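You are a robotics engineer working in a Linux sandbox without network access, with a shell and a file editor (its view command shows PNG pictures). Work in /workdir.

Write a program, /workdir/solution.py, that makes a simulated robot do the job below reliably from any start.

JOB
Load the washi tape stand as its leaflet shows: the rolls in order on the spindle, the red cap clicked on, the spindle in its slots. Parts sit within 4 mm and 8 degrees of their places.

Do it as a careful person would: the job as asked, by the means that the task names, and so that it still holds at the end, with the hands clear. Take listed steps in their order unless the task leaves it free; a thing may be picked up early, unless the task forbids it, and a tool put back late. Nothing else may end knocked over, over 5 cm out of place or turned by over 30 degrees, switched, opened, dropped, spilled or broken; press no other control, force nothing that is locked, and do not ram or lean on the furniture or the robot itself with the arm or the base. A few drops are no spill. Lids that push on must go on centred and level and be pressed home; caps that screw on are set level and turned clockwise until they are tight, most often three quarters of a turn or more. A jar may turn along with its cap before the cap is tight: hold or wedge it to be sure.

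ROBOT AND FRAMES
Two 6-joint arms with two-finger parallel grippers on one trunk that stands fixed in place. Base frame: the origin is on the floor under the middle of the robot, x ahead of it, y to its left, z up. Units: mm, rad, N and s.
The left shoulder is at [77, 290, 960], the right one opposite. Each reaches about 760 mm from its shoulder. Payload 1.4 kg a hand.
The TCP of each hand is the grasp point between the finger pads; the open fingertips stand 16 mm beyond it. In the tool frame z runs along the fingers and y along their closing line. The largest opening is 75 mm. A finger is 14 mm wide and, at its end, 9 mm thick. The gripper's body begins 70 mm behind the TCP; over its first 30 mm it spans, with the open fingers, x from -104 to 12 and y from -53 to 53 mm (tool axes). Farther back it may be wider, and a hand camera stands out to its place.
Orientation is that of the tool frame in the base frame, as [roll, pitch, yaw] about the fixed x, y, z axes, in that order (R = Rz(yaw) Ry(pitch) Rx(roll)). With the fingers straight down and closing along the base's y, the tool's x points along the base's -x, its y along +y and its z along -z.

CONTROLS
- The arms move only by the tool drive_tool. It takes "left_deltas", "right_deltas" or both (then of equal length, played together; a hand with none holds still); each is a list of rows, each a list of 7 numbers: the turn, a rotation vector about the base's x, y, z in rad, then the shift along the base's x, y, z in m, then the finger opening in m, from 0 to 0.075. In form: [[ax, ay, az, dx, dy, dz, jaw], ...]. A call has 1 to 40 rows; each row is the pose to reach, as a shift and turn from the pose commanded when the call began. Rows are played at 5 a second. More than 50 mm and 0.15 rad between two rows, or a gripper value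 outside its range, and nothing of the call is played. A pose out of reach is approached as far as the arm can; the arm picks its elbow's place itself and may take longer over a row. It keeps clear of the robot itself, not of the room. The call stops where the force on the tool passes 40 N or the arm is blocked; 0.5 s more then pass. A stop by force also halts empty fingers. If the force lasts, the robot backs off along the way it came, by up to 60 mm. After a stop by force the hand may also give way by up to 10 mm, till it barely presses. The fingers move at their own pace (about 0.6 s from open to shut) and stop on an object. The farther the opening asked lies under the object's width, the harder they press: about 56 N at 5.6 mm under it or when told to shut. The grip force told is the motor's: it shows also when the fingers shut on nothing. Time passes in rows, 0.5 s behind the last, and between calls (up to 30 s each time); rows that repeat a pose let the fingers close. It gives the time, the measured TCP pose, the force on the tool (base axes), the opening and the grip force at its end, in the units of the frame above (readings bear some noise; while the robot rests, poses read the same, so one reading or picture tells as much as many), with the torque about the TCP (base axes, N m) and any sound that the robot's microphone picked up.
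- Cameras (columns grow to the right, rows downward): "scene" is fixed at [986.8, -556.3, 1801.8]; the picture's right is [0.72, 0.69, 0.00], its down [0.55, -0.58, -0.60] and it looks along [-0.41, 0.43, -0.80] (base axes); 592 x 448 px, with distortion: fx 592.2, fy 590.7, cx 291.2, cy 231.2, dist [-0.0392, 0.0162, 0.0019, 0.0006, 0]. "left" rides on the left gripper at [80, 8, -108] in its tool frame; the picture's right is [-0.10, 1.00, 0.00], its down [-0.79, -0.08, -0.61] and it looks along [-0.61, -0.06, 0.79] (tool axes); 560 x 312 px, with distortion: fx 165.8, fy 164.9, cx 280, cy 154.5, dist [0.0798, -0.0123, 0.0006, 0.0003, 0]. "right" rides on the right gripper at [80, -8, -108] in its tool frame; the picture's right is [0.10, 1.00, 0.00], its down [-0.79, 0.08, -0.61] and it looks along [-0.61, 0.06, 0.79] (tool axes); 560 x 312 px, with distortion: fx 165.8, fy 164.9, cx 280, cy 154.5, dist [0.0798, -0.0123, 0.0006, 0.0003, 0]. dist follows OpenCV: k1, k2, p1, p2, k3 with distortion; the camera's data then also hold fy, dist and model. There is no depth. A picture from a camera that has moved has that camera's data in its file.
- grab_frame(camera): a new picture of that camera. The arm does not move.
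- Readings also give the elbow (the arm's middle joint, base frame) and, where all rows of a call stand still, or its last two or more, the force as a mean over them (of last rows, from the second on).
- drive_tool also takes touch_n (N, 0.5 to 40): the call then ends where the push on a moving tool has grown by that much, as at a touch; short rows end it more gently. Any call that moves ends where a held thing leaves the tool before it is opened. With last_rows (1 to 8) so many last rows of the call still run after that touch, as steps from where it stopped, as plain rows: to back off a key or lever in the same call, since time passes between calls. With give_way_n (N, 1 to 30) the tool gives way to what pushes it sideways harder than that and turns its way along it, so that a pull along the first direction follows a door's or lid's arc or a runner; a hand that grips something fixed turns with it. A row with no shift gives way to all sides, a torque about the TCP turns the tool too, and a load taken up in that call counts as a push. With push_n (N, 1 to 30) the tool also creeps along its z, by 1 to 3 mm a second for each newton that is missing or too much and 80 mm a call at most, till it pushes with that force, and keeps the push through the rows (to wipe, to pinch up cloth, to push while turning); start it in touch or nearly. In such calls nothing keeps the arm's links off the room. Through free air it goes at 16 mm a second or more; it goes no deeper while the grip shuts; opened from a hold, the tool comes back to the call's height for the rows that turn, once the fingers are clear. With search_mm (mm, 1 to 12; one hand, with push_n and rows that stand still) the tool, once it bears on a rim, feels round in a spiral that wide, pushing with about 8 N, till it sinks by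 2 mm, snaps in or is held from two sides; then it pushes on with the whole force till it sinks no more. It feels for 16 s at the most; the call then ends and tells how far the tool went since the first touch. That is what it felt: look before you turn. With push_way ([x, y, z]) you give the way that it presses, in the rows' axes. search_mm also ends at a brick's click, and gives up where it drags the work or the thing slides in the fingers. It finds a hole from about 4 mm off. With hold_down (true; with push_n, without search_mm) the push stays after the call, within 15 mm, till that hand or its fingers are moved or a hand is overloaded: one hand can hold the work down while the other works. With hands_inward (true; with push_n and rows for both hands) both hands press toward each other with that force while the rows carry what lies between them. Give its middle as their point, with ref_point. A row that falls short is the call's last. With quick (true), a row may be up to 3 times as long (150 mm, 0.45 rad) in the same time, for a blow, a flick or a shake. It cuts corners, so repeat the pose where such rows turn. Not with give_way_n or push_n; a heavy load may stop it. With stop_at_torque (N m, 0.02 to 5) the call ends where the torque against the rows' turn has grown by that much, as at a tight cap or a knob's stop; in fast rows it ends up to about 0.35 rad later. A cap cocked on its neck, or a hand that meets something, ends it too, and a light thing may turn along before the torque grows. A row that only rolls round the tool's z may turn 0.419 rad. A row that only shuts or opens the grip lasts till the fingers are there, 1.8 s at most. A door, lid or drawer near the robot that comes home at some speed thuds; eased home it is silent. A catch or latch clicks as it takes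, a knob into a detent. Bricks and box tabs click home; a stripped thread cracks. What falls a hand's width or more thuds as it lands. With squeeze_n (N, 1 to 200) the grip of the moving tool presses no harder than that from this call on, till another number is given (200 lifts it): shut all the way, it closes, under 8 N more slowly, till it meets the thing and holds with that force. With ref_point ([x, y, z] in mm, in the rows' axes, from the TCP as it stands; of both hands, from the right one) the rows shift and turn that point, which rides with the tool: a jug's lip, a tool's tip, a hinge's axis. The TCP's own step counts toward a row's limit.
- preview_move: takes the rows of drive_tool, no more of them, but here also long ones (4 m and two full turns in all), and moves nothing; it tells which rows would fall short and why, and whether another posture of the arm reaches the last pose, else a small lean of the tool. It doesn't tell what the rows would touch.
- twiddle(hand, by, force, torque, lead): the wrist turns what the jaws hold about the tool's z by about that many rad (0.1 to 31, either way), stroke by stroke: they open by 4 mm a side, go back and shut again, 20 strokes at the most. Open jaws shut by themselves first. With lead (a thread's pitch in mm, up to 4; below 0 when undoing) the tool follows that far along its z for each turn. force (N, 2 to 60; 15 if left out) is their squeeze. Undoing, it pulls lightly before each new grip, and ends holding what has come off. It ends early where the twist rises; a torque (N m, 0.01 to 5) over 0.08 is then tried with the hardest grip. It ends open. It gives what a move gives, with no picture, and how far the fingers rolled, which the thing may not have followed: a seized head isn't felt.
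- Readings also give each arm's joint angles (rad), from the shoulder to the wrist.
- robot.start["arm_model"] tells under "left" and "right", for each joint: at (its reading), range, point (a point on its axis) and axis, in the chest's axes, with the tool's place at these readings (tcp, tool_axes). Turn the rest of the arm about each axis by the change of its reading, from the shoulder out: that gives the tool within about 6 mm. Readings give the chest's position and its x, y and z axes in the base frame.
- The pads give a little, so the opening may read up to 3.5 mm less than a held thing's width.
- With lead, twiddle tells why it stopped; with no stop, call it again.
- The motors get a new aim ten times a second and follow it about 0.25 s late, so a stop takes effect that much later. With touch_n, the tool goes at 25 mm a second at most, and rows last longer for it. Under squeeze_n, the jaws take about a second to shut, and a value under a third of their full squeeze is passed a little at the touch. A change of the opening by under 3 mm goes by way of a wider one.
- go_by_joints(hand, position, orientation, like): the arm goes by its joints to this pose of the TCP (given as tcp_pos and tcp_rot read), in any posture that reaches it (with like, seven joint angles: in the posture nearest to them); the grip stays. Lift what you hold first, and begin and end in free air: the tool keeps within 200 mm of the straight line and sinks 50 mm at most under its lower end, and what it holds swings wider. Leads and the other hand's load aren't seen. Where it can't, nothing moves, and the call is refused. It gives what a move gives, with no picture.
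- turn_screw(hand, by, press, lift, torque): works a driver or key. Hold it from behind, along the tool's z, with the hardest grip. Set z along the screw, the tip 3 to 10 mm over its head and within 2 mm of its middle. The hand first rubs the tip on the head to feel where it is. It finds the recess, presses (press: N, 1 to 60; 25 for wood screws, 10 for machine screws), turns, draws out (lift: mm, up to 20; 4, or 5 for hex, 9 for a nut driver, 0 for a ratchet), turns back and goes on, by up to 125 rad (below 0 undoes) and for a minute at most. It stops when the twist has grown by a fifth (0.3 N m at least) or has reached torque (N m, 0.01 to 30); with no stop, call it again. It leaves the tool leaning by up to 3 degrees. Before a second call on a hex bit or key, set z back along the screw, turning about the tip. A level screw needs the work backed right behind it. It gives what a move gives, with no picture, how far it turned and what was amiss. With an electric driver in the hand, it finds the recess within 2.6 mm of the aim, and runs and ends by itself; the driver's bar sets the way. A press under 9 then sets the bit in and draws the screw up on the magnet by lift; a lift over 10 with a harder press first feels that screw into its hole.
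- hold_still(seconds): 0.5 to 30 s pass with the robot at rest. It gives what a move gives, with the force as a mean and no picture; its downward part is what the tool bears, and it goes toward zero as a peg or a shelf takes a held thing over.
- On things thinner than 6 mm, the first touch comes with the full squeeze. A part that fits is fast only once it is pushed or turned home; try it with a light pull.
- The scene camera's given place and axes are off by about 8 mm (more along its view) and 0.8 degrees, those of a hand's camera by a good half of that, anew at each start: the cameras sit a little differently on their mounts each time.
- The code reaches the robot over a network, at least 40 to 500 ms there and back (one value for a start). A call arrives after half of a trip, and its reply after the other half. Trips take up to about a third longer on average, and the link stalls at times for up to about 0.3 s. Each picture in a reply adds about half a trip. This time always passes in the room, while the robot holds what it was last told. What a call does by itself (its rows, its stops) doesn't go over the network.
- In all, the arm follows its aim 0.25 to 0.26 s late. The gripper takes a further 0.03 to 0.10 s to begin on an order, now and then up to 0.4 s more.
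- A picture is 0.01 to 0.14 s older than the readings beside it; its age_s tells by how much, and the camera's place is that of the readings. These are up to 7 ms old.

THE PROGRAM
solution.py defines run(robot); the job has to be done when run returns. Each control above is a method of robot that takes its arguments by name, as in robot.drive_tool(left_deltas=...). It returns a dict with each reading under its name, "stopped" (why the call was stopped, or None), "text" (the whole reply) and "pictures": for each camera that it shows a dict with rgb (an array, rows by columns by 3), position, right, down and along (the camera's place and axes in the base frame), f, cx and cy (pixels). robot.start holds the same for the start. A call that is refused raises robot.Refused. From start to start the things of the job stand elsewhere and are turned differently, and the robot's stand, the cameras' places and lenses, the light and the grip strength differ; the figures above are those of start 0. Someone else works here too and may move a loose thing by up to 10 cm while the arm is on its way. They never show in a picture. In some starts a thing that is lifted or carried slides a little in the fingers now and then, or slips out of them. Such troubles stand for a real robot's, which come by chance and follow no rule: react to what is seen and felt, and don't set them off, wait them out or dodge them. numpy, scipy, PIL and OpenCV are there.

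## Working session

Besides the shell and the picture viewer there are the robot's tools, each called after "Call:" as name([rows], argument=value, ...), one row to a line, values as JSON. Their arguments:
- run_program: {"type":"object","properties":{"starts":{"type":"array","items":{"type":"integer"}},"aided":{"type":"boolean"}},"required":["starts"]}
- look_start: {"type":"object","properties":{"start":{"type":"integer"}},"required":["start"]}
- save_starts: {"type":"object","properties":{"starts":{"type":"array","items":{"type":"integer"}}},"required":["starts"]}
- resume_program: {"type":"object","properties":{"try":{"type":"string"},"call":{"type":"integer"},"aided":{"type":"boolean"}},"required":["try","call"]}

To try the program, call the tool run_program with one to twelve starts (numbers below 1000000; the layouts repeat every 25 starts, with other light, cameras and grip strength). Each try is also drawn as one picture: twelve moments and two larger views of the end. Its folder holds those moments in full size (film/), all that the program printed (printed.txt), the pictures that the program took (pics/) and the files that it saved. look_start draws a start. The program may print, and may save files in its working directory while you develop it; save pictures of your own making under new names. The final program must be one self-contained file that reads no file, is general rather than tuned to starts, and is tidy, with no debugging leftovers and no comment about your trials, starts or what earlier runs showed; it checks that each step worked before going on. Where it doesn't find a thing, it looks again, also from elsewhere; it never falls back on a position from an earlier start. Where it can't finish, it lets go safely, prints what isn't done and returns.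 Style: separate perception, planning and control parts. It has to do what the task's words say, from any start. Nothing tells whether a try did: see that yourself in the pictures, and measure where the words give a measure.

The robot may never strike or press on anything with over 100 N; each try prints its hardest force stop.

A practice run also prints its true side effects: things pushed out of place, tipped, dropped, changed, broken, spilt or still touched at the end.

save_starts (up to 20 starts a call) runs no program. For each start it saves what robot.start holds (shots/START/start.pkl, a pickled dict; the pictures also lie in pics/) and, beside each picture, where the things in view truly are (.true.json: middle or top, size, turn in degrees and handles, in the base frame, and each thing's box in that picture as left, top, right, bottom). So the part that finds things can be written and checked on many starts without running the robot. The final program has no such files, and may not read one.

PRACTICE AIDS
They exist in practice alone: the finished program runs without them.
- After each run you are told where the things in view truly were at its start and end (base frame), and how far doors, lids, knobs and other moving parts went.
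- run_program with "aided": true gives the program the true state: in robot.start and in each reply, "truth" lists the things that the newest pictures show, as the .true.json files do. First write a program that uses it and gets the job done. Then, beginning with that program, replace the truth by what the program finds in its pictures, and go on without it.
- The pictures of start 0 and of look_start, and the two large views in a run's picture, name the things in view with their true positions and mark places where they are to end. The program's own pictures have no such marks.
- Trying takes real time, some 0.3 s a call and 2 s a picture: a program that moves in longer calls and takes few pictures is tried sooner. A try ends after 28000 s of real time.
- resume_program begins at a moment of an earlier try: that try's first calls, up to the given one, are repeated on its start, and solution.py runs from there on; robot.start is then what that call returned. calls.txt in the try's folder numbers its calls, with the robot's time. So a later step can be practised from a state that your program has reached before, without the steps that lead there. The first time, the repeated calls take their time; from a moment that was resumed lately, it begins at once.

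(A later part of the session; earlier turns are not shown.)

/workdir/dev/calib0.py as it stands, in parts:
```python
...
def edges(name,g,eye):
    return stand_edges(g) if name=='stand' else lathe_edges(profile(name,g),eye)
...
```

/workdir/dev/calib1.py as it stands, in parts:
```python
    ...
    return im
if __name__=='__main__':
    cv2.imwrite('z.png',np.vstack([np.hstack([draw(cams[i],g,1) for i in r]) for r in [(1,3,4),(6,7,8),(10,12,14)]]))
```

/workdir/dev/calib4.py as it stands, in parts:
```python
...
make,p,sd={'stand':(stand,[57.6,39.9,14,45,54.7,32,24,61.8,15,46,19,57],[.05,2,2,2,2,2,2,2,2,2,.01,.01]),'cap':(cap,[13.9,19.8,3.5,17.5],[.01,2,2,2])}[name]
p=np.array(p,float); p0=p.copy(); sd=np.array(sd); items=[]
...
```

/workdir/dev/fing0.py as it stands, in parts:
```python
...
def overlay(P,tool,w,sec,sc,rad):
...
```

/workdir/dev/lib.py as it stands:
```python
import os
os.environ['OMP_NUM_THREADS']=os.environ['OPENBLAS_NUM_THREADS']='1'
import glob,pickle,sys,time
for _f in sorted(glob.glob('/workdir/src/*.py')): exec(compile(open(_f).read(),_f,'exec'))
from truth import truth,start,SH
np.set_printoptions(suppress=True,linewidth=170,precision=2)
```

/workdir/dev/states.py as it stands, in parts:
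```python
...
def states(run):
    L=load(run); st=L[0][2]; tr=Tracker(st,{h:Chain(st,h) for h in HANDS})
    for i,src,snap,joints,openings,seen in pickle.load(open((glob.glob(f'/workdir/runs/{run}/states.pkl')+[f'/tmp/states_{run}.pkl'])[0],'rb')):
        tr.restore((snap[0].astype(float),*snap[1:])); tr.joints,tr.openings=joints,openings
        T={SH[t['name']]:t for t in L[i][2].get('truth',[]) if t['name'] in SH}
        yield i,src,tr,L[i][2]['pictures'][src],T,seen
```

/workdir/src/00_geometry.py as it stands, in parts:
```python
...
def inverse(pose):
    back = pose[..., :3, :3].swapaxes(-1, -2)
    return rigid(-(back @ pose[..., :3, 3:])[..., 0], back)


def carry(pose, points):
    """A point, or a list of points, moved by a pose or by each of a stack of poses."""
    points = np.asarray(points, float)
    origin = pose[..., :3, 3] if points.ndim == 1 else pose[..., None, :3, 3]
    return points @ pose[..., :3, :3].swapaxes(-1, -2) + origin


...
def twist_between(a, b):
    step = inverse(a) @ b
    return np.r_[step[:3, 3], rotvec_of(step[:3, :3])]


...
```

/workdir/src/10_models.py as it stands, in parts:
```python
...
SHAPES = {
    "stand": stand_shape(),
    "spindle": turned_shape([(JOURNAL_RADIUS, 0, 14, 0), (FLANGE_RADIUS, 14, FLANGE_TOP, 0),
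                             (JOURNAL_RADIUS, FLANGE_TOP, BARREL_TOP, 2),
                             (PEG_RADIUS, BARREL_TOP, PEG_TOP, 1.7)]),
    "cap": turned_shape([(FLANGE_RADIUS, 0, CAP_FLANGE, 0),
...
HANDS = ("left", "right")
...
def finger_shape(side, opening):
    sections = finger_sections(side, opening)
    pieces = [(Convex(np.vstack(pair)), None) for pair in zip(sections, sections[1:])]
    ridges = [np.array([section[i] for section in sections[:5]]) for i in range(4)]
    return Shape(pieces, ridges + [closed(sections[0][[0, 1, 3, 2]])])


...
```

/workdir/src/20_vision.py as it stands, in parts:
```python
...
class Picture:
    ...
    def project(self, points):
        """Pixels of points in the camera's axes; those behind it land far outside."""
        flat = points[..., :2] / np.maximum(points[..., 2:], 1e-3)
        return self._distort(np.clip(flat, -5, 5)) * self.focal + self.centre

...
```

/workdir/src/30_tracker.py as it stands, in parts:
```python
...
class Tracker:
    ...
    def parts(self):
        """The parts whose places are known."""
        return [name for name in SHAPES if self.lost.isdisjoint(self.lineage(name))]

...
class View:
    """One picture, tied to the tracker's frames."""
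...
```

Call:
run_program(starts=[90,97,98,114,120,113,109,104,106,111,102,105], aided=true)

```text
start 90: the program ran to its end; ended at 636 s after 247 calls; force stops 0; side effects: none; picture: runs/028_start90/film.png
truly, at the start (base frame, mm): tape stand middle [464.0, 35.0, 761.0], turned 110.0 degrees; tape spindle middle [588.0, 113.0, 783.0], turned 54.0 degrees; yellow washi tape roll middle [578.0, -52.0, 737.0], turned -132.0 degrees; teal washi tape roll middle [545.0, -183.0, 742.0], turned 41.0 degrees; pink washi tape roll middle [338.0, 2.0, 737.0], turned -50.0 degrees; blue washi tape roll middle [655.0, -8.0, 740.0], turned -171.0 degrees; spindle cap middle [495.0, 200.0, 739.0], turned -64.0 degrees; tape stand leaflet middle [708.0, 221.0, 863.0], turned -45.0 degrees
truly, at the end (base frame, mm): tape stand middle [394.0, 62.0, 761.0], turned 116.0 degrees; tape spindle middle [395.0, 59.0, 776.0], turned -154.0 degrees; yellow washi tape roll middle [407.0, 34.0, 775.0], turned 26.0 degrees; teal washi tape roll middle [398.0, 52.0, 775.0], turned 26.0 degrees; pink washi tape roll middle [390.0, 71.0, 775.0], turned -154.0 degrees; blue washi tape roll middle [382.0, 87.0, 775.0], turned 26.0 degrees; spindle cap middle [373.0, 104.0, 776.0], turned -154.0 degrees
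Setback: the left arm did not get there: it is out of reach
Setback: the left arm did not get there: it is out of reach
Done: the rolls and the cap are on the spindle, and it lies in the stand.
calls 248 pics 93 real 1222 cpu 165 t 635.4

start 97: the program ran to its end; ended at 378 s after 168 calls; force stops 0; side effects: none; picture: runs/028_start97/film.png
truly, at the start (base frame, mm): tape stand middle [518.0, 82.0, 761.0], turned 49.0 degrees; tape spindle middle [519.0, -80.0, 783.0], turned 33.0 degrees; yellow washi tape roll middle [373.0, 117.0, 737.0], turned -132.0 degrees; teal washi tape roll middle [417.0, 28.0, 742.0], turned -18.0 degrees; pink washi tape roll middle [408.0, 246.0, 737.0], turned 110.0 degrees; blue washi tape roll middle [314.0, 211.0, 740.0], turned 45.0 degrees; spindle cap middle [264.0, 126.0, 739.0], turned 18.0 degrees; tape stand leaflet middle [722.0, 281.0, 863.0], turned -42.0 degrees; carousel knob middle [601.0, -170.0, 743.0], turned -45.0 degrees; bearing ring middle [654.0, -230.0, 734.0], turned -45.0 degrees
truly, at the end (base frame, mm): tape stand middle [519.0, 82.0, 761.0], turned 49.0 degrees; tape spindle middle [521.0, 85.0, 776.0], turned -41.0 degrees; yellow washi tape roll middle [539.0, 106.0, 775.0], turned 139.0 degrees; teal washi tape roll middle [525.0, 90.0, 775.0], turned -41.0 degrees; pink washi tape roll middle [511.0, 75.0, 775.0], turned -41.0 degrees; blue washi tape roll middle [500.0, 61.0, 775.0], turned -41.0 degrees; spindle cap middle [487.0, 47.0, 776.0], turned -41.0 degrees
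Done: the rolls and the cap are on the spindle, and it lies in the stand.
calls 169 pics 64 real 865 cpu 108 t 377.7

start 98: the program ran to its end; ended at 536 s after 216 calls; force stops 0; side effects: none; picture: runs/028_start98/film.png
truly, at the start (base frame, mm): tape stand middle [416.0, -27.0, 761.0], turned 130.0 degrees; tape spindle middle [594.0, -15.0, 783.0], turned -93.0 degrees; yellow washi tape roll middle [608.0, 110.0, 737.0], turned 4.0 degrees; teal washi tape roll middle [509.0, -221.0, 742.0], turned -97.0 degrees; pink washi tape roll middle [529.0, 70.0, 737.0], turned 166.0 degrees; blue washi tape roll middle [545.0, -134.0, 740.0], turned -37.0 degrees; spindle cap middle [323.0, 109.0, 739.0], turned 127.0 degrees; tape stand leaflet middle [704.0, 220.0, 863.0], turned -45.0 degrees; carousel knob middle [636.0, -276.0, 743.0], turned -45.0 degrees
truly, at the end (base frame, mm): tape stand middle [417.0, -32.0, 761.0], turned 132.0 degrees; tape spindle middle [419.0, -34.0, 776.0], turned -138.0 degrees; yellow washi tape roll middle [438.0, -54.0, 775.0], turned -138.0 degrees; teal washi tape roll middle [424.0, -39.0, 775.0], turned -138.0 degrees; pink washi tape roll middle [409.0, -23.0, 775.0], turned 42.0 degrees; blue washi tape roll middle [398.0, -10.0, 775.0], turned -138.0 degrees; spindle cap middle [385.0, 4.0, 776.0], turned 42.0 degrees
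Setback: the spindle did not go into the slots
Setback: the spindle did not go into the slots
Done: the rolls and the cap are on the spindle, and it lies in the stand.
calls 217 pics 84 real 1229 cpu 183 t 535.4

start 114: the program ran to its end; ended at 336 s after 157 calls; force stops 0; side effects: none; picture: runs/028_start114/film.png
truly, at the start (base frame, mm): tape stand middle [505.0, 150.0, 761.0], turned 22.0 degrees; tape spindle middle [622.0, 316.0, 783.0], turned 165.0 degrees; yellow washi tape roll middle [406.0, -131.0, 737.0], turned -48.0 degrees; teal washi tape roll middle [380.0, 245.0, 742.0], turned -125.0 degrees; pink washi tape roll middle [467.0, 37.0, 737.0], turned 175.0 degrees; blue washi tape roll middle [602.0, -23.0, 740.0], turned -28.0 degrees; spindle cap middle [387.0, 170.0, 739.0], turned -171.0 degrees; carousel knob middle [405.0, -195.0, 743.0], turned -90.0 degrees; bearing ring middle [400.0, -275.0, 734.0], turned -90.0 degrees; carousel turntable middle [565.0, -215.0, 786.0], turned -70.0 degrees
truly, at the end (base frame, mm): tape stand middle [505.0, 150.0, 761.0], turned 22.0 degrees; tape spindle middle [509.0, 152.0, 776.0], turned 112.0 degrees; yellow washi tape roll middle [534.0, 162.0, 775.0], turned -67.0 degrees; teal washi tape roll middle [515.0, 154.0, 775.0], turned 112.0 degrees; pink washi tape roll middle [496.0, 146.0, 775.0], turned 112.0 degrees; blue washi tape roll middle [480.0, 139.0, 775.0], turned -68.0 degrees; spindle cap middle [462.0, 132.0, 776.0], turned 112.0 degrees; bearing ring middle [400.0, -275.0, 734.0], turned -90.0 degrees; carousel knob middle [405.0, -195.0, 743.0], turned -90.0 degrees; yellow pen cup middle [420.0, -532.0, 774.0], turned -98.0 degrees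; carousel foot middle [480.0, -410.0, 805.0], turned -90.0 degrees; carousel turntable middle [565.0, -215.0, 786.0], turned -70.0 degrees
Done: the rolls and the cap are on the spindle, and it lies in the stand.
calls 158 pics 62 real 818 cpu 88 t 335.8

start 120: the program ran to its end; ended at 590 s after 242 calls; force stops 0; side effects: none; picture: runs/028_start120/film.png
truly, at the start (base frame, mm): tape stand middle [568.0, -116.0, 761.0], turned 48.0 degrees; tape spindle middle [334.0, -30.0, 783.0], turned -159.0 degrees; yellow washi tape roll middle [514.0, -235.0, 737.0], turned 118.0 degrees; teal washi tape roll middle [693.0, -52.0, 742.0], turned 111.0 degrees; pink washi tape roll middle [447.0, -19.0, 737.0], turned -86.0 degrees; blue washi tape roll middle [390.0, -93.0, 740.0], turned -9.0 degrees; spindle cap middle [547.0, 94.0, 739.0], turned 128.0 degrees; tape stand leaflet middle [759.0, 134.0, 863.0], turned -54.0 degrees
truly, at the end (base frame, mm): tape stand middle [568.0, -116.0, 761.0], turned 48.0 degrees; tape spindle middle [569.0, -115.0, 776.0], turned -42.0 degrees; yellow washi tape roll middle [588.0, -94.0, 775.0], turned -42.0 degrees; teal washi tape roll middle [574.0, -109.0, 775.0], turned 138.0 degrees; pink washi tape roll middle [560.0, -125.0, 775.0], turned -42.0 degrees; blue washi tape roll middle [548.0, -138.0, 775.0], turned 138.0 degrees; spindle cap middle [536.0, -152.0, 776.0], turned -42.0 degrees
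Setback: the right arm did not get there: stopped in row 10 (right hand): the held thing left the tool; the commanded pose is now the measured one
Setback: the yellow did not go over the spindle
Setback: the left arm did not get there: stopped in row 11 (left hand): the held thing left the tool; the commanded pose is now the measured one
Setback: the cap did not go over the spindle
Done: the rolls and the cap are on the spindle, and it lies in the stand.
calls 243 pics 95 real 1238 cpu 177 t 589.2

start 113: the program ran to its end; ended at 341 s after 154 calls; force stops 0; side effects: none; picture: runs/028_start113/film.png
truly, at the start (base frame, mm): tape stand middle [308.0, 32.0, 761.0], turned -85.0 degrees; tape spindle middle [526.0, 30.0, 783.0], turned -97.0 degrees; yellow washi tape roll middle [633.0, 98.0, 737.0], turned -147.0 degrees; teal washi tape roll middle [635.0, -82.0, 742.0], turned -8.0 degrees; pink washi tape roll middle [411.0, -119.0, 737.0], turned -110.0 degrees; blue washi tape roll middle [527.0, -99.0, 740.0], turned -22.0 degrees; spindle cap middle [432.0, 28.0, 739.0], turned 2.0 degrees; tape stand leaflet middle [547.0, 334.0, 863.0], turned 6.0 degrees
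truly, at the end (base frame, mm): tape stand middle [308.0, 32.0, 761.0], turned -85.0 degrees; tape spindle middle [309.0, 28.0, 776.0], turned 5.0 degrees; yellow washi tape roll middle [311.0, 0.0, 775.0], turned -175.0 degrees; teal washi tape roll middle [309.0, 21.0, 775.0], turned 4.0 degrees; pink washi tape roll middle [308.0, 42.0, 775.0], turned 5.0 degrees; blue washi tape roll middle [306.0, 59.0, 775.0], turned 5.0 degrees; spindle cap middle [305.0, 78.0, 776.0], turned 5.0 degrees; tape stand leaflet middle [547.0, 334.0, 863.0], turned 6.0 degrees
Done: the rolls and the cap are on the spindle, and it lies in the stand.
calls 155 pics 60 real 855 cpu 107 t 340.6

start 109: the program ran to its end; ended at 528 s after 206 calls; force stops 0; side effects: none; picture: runs/028_start109/film.png
truly, at the start (base frame, mm): tape stand middle [517.0, -63.0, 761.0], turned -119.0 degrees; tape spindle middle [401.0, -2.0, 783.0], turned -89.0 degrees; yellow washi tape roll middle [690.0, -7.0, 737.0], turned -7.0 degrees; teal washi tape roll middle [571.0, -227.0, 742.0], turned 26.0 degrees; pink washi tape roll middle [543.0, 124.0, 737.0], turned 21.0 degrees; blue washi tape roll middle [317.0, 55.0, 740.0], turned 69.0 degrees; spindle cap middle [407.0, 99.0, 739.0], turned -172.0 degrees; tape stand leaflet middle [686.0, 225.0, 863.0], turned -41.0 degrees; carousel knob middle [636.0, -276.0, 743.0], turned -45.0 degrees
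truly, at the end (base frame, mm): tape stand middle [517.0, -63.0, 761.0], turned -119.0 degrees; tape spindle middle [520.0, -59.0, 776.0], turned 151.0 degrees; yellow washi tape roll middle [534.0, -35.0, 775.0], turned -29.0 degrees; teal washi tape roll middle [524.0, -52.0, 775.0], turned -29.0 degrees; pink washi tape roll middle [513.0, -72.0, 775.0], turned -29.0 degrees; blue washi tape roll middle [504.0, -87.0, 775.0], turned -29.0 degrees; spindle cap middle [495.0, -103.0, 776.0], turned 150.0 degrees
Setback: the spindle did not go into the slots
Done: the rolls and the cap are on the spindle, and it lies in the stand.
calls 207 pics 76 real 1124 cpu 137 t 527.1

start 104: the program ran to its end; ended at 460 s after 202 calls; force stops 0; side effects: none; picture: runs/028_start104/film.png
truly, at the start (base frame, mm): tape stand middle [457.0, 90.0, 761.0], turned -15.0 degrees; tape spindle middle [526.0, -164.0, 783.0], turned -155.0 degrees; yellow washi tape roll middle [600.0, 108.0, 737.0], turned 124.0 degrees; teal washi tape roll middle [384.0, -92.0, 742.0], turned 145.0 degrees; pink washi tape roll middle [573.0, -101.0, 737.0], turned 167.0 degrees; blue washi tape roll middle [329.0, 51.0, 740.0], turned 40.0 degrees; spindle cap middle [407.0, 215.0, 739.0], turned 123.0 degrees; tape stand leaflet middle [717.0, 225.0, 863.0], turned -42.0 degrees; carousel knob middle [636.0, -276.0, 743.0], turned -45.0 degrees
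truly, at the end (base frame, mm): tape stand middle [457.0, 90.0, 761.0], turned -15.0 degrees; tape spindle middle [461.0, 89.0, 776.0], turned 76.0 degrees; yellow washi tape roll middle [487.0, 82.0, 775.0], turned -104.0 degrees; teal washi tape roll middle [467.0, 87.0, 775.0], turned -105.0 degrees; pink washi tape roll middle [447.0, 92.0, 775.0], turned 76.0 degrees; blue washi tape roll middle [430.0, 96.0, 775.0], turned -104.0 degrees; spindle cap middle [412.0, 101.0, 776.0], turned -104.0 degrees
Setback: the right arm did not get there: the fingers won't come down round the cap
Done: the rolls and the cap are on the spindle, and it lies in the stand.
calls 203 pics 79 real 1076 cpu 154 t 459.9

start 106: the program ran to its end; ended at 389 s after 163 calls; force stops 0; side effects: none; picture: runs/028_start106/film.png
truly, at the start (base frame, mm): tape stand middle [474.0, 72.0, 761.0], turned -179.0 degrees; tape spindle middle [372.0, 4.0, 783.0], turned -87.0 degrees; yellow washi tape roll middle [632.0, 76.0, 737.0], turned -52.0 degrees; teal washi tape roll middle [519.0, -102.0, 742.0], turned 122.0 degrees; pink washi tape roll middle [577.0, 134.0, 737.0], turned 49.0 degrees; blue washi tape roll middle [511.0, 206.0, 740.0], turned 139.0 degrees; spindle cap middle [316.0, 218.0, 739.0], turned -36.0 degrees; carousel knob middle [601.0, -170.0, 743.0], turned -45.0 degrees
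truly, at the end (base frame, mm): tape stand middle [474.0, 72.0, 761.0], turned -179.0 degrees; tape spindle middle [477.0, 72.0, 776.0], turned 91.0 degrees; yellow washi tape roll middle [505.0, 73.0, 775.0], turned 91.0 degrees; teal washi tape roll middle [484.0, 73.0, 775.0], turned -89.0 degrees; pink washi tape roll middle [463.0, 72.0, 775.0], turned -89.0 degrees; blue washi tape roll middle [445.0, 72.0, 775.0], turned -89.0 degrees; spindle cap middle [426.0, 71.0, 776.0], turned 91.0 degrees
Setback: the teal moved
Done: the rolls and the cap are on the spindle, and it lies in the stand.
calls 164 pics 63 real 919 cpu 121 t 388.7

start 111: the program ran to its end; ended at 529 s after 194 calls; force stops 0; side effects: none; picture: runs/028_start111/film.png
truly, at the start (base frame, mm): tape stand middle [497.0, 20.0, 761.0], turned -127.0 degrees; tape spindle middle [507.0, -108.0, 783.0], turned 135.0 degrees; yellow washi tape roll middle [677.0, 48.0, 737.0], turned 64.0 degrees; teal washi tape roll middle [570.0, -166.0, 742.0], turned -15.0 degrees; pink washi tape roll middle [328.0, 116.0, 737.0], turned 41.0 degrees; blue washi tape roll middle [532.0, 160.0, 740.0], turned -39.0 degrees; spindle cap middle [389.0, 54.0, 739.0], turned -84.0 degrees; tape stand leaflet middle [710.0, 261.0, 863.0], turned -39.0 degrees
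truly, at the end (base frame, mm): tape stand middle [497.0, 20.0, 761.0], turned -127.0 degrees; tape spindle middle [499.0, 22.0, 776.0], turned -37.0 degrees; yellow washi tape roll middle [516.0, 44.0, 775.0], turned 143.0 degrees; teal washi tape roll middle [503.0, 27.0, 775.0], turned 143.0 degrees; pink washi tape roll middle [491.0, 11.0, 775.0], turned 143.0 degrees; blue washi tape roll middle [480.0, -3.0, 775.0], turned 143.0 degrees; spindle cap middle [469.0, -18.0, 776.0], turned -37.0 degrees
Setback: the yellow is not where it should be
Done: the rolls and the cap are on the spindle, and it lies in the stand.
calls 195 pics 72 real 1077 cpu 136 t 527.9

start 102: the program ran to its end; ended at 355 s after 151 calls; force stops 0; side effects: none; picture: runs/028_start102/film.png
truly, at the start (base frame, mm): tape stand middle [364.0, 209.0, 761.0], turned -175.0 degrees; tape spindle middle [559.0, 161.0, 783.0], turned 142.0 degrees; yellow washi tape roll middle [348.0, -184.0, 737.0], turned 150.0 degrees; teal washi tape roll middle [358.0, -55.0, 742.0], turned 25.0 degrees; pink washi tape roll middle [357.0, 48.0, 737.0], turned -42.0 degrees; blue washi tape roll middle [476.0, 48.0, 740.0], turned -165.0 degrees; spindle cap middle [417.0, 123.0, 739.0], turned 156.0 degrees; carousel knob middle [355.0, -245.0, 743.0], turned -90.0 degrees; bearing ring middle [350.0, -325.0, 734.0], turned -90.0 degrees; carousel turntable middle [515.0, -265.0, 786.0], turned -70.0 degrees
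truly, at the end (base frame, mm): tape stand middle [364.0, 209.0, 761.0], turned -175.0 degrees; tape spindle middle [366.0, 209.0, 776.0], turned 95.0 degrees; yellow washi tape roll middle [394.0, 212.0, 775.0], turned 95.0 degrees; teal washi tape roll middle [374.0, 210.0, 775.0], turned -84.0 degrees; pink washi tape roll middle [353.0, 208.0, 775.0], turned -85.0 degrees; blue washi tape roll middle [335.0, 207.0, 775.0], turned 95.0 degrees; spindle cap middle [316.0, 205.0, 776.0], turned 95.0 degrees; bearing ring middle [350.0, -325.0, 734.0], turned -90.0 degrees; carousel knob middle [355.0, -245.0, 743.0], turned -90.0 degrees; carousel foot middle [430.0, -460.0, 805.0], turned -90.0 degrees; carousel turntable middle [515.0, -265.0, 786.0], turned -70.0 degrees; yellow pen cup middle [370.0, -582.0, 774.0], turned -98.0 degrees
Done: the rolls and the cap are on the spindle, and it lies in the stand.
calls 152 pics 60 real 859 cpu 103 t 354.1

start 105: the program ran to its end; ended at 794 s after 262 calls; force stops 0; side effects: none; picture: runs/028_start105/film.png
truly, at the start (base frame, mm): tape stand middle [464.0, 260.0, 761.0], turned 147.0 degrees; tape spindle middle [495.0, -61.0, 783.0], turned -127.0 degrees; yellow washi tape roll middle [475.0, 43.0, 737.0], turned 77.0 degrees; teal washi tape roll middle [564.0, 11.0, 742.0], turned -162.0 degrees; pink washi tape roll middle [675.0, 63.0, 737.0], turned 100.0 degrees; blue washi tape roll middle [565.0, 143.0, 740.0], turned -109.0 degrees; spindle cap middle [393.0, 17.0, 739.0], turned -104.0 degrees; tape stand leaflet middle [708.0, 295.0, 863.0], turned -50.0 degrees
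truly, at the end (base frame, mm): tape stand middle [464.0, 260.0, 761.0], turned 147.0 degrees; tape spindle middle [467.0, 257.0, 776.0], turned 57.0 degrees; yellow washi tape roll middle [490.0, 242.0, 775.0], turned -123.0 degrees; teal washi tape roll middle [472.0, 254.0, 775.0], turned 58.0 degrees; pink washi tape roll middle [456.0, 265.0, 775.0], turned -123.0 degrees; blue washi tape roll middle [441.0, 275.0, 775.0], turned 57.0 degrees; spindle cap middle [425.0, 285.0, 776.0], turned -123.0 degrees
Setback: the fingers did not close on the yellow
Setback: the fingers did not close on the cap
Setback: the fingers did not close on the cap
Setback: the spindle moved
Setback: no way found to take the spindle to its place
Setback: the fingers did not close on the cap
Setback: the cap moved
Done: the rolls and the cap are on the spindle, and it lies in the stand.
calls 263 pics 115 real 1626 cpu 447 t 793.1
```

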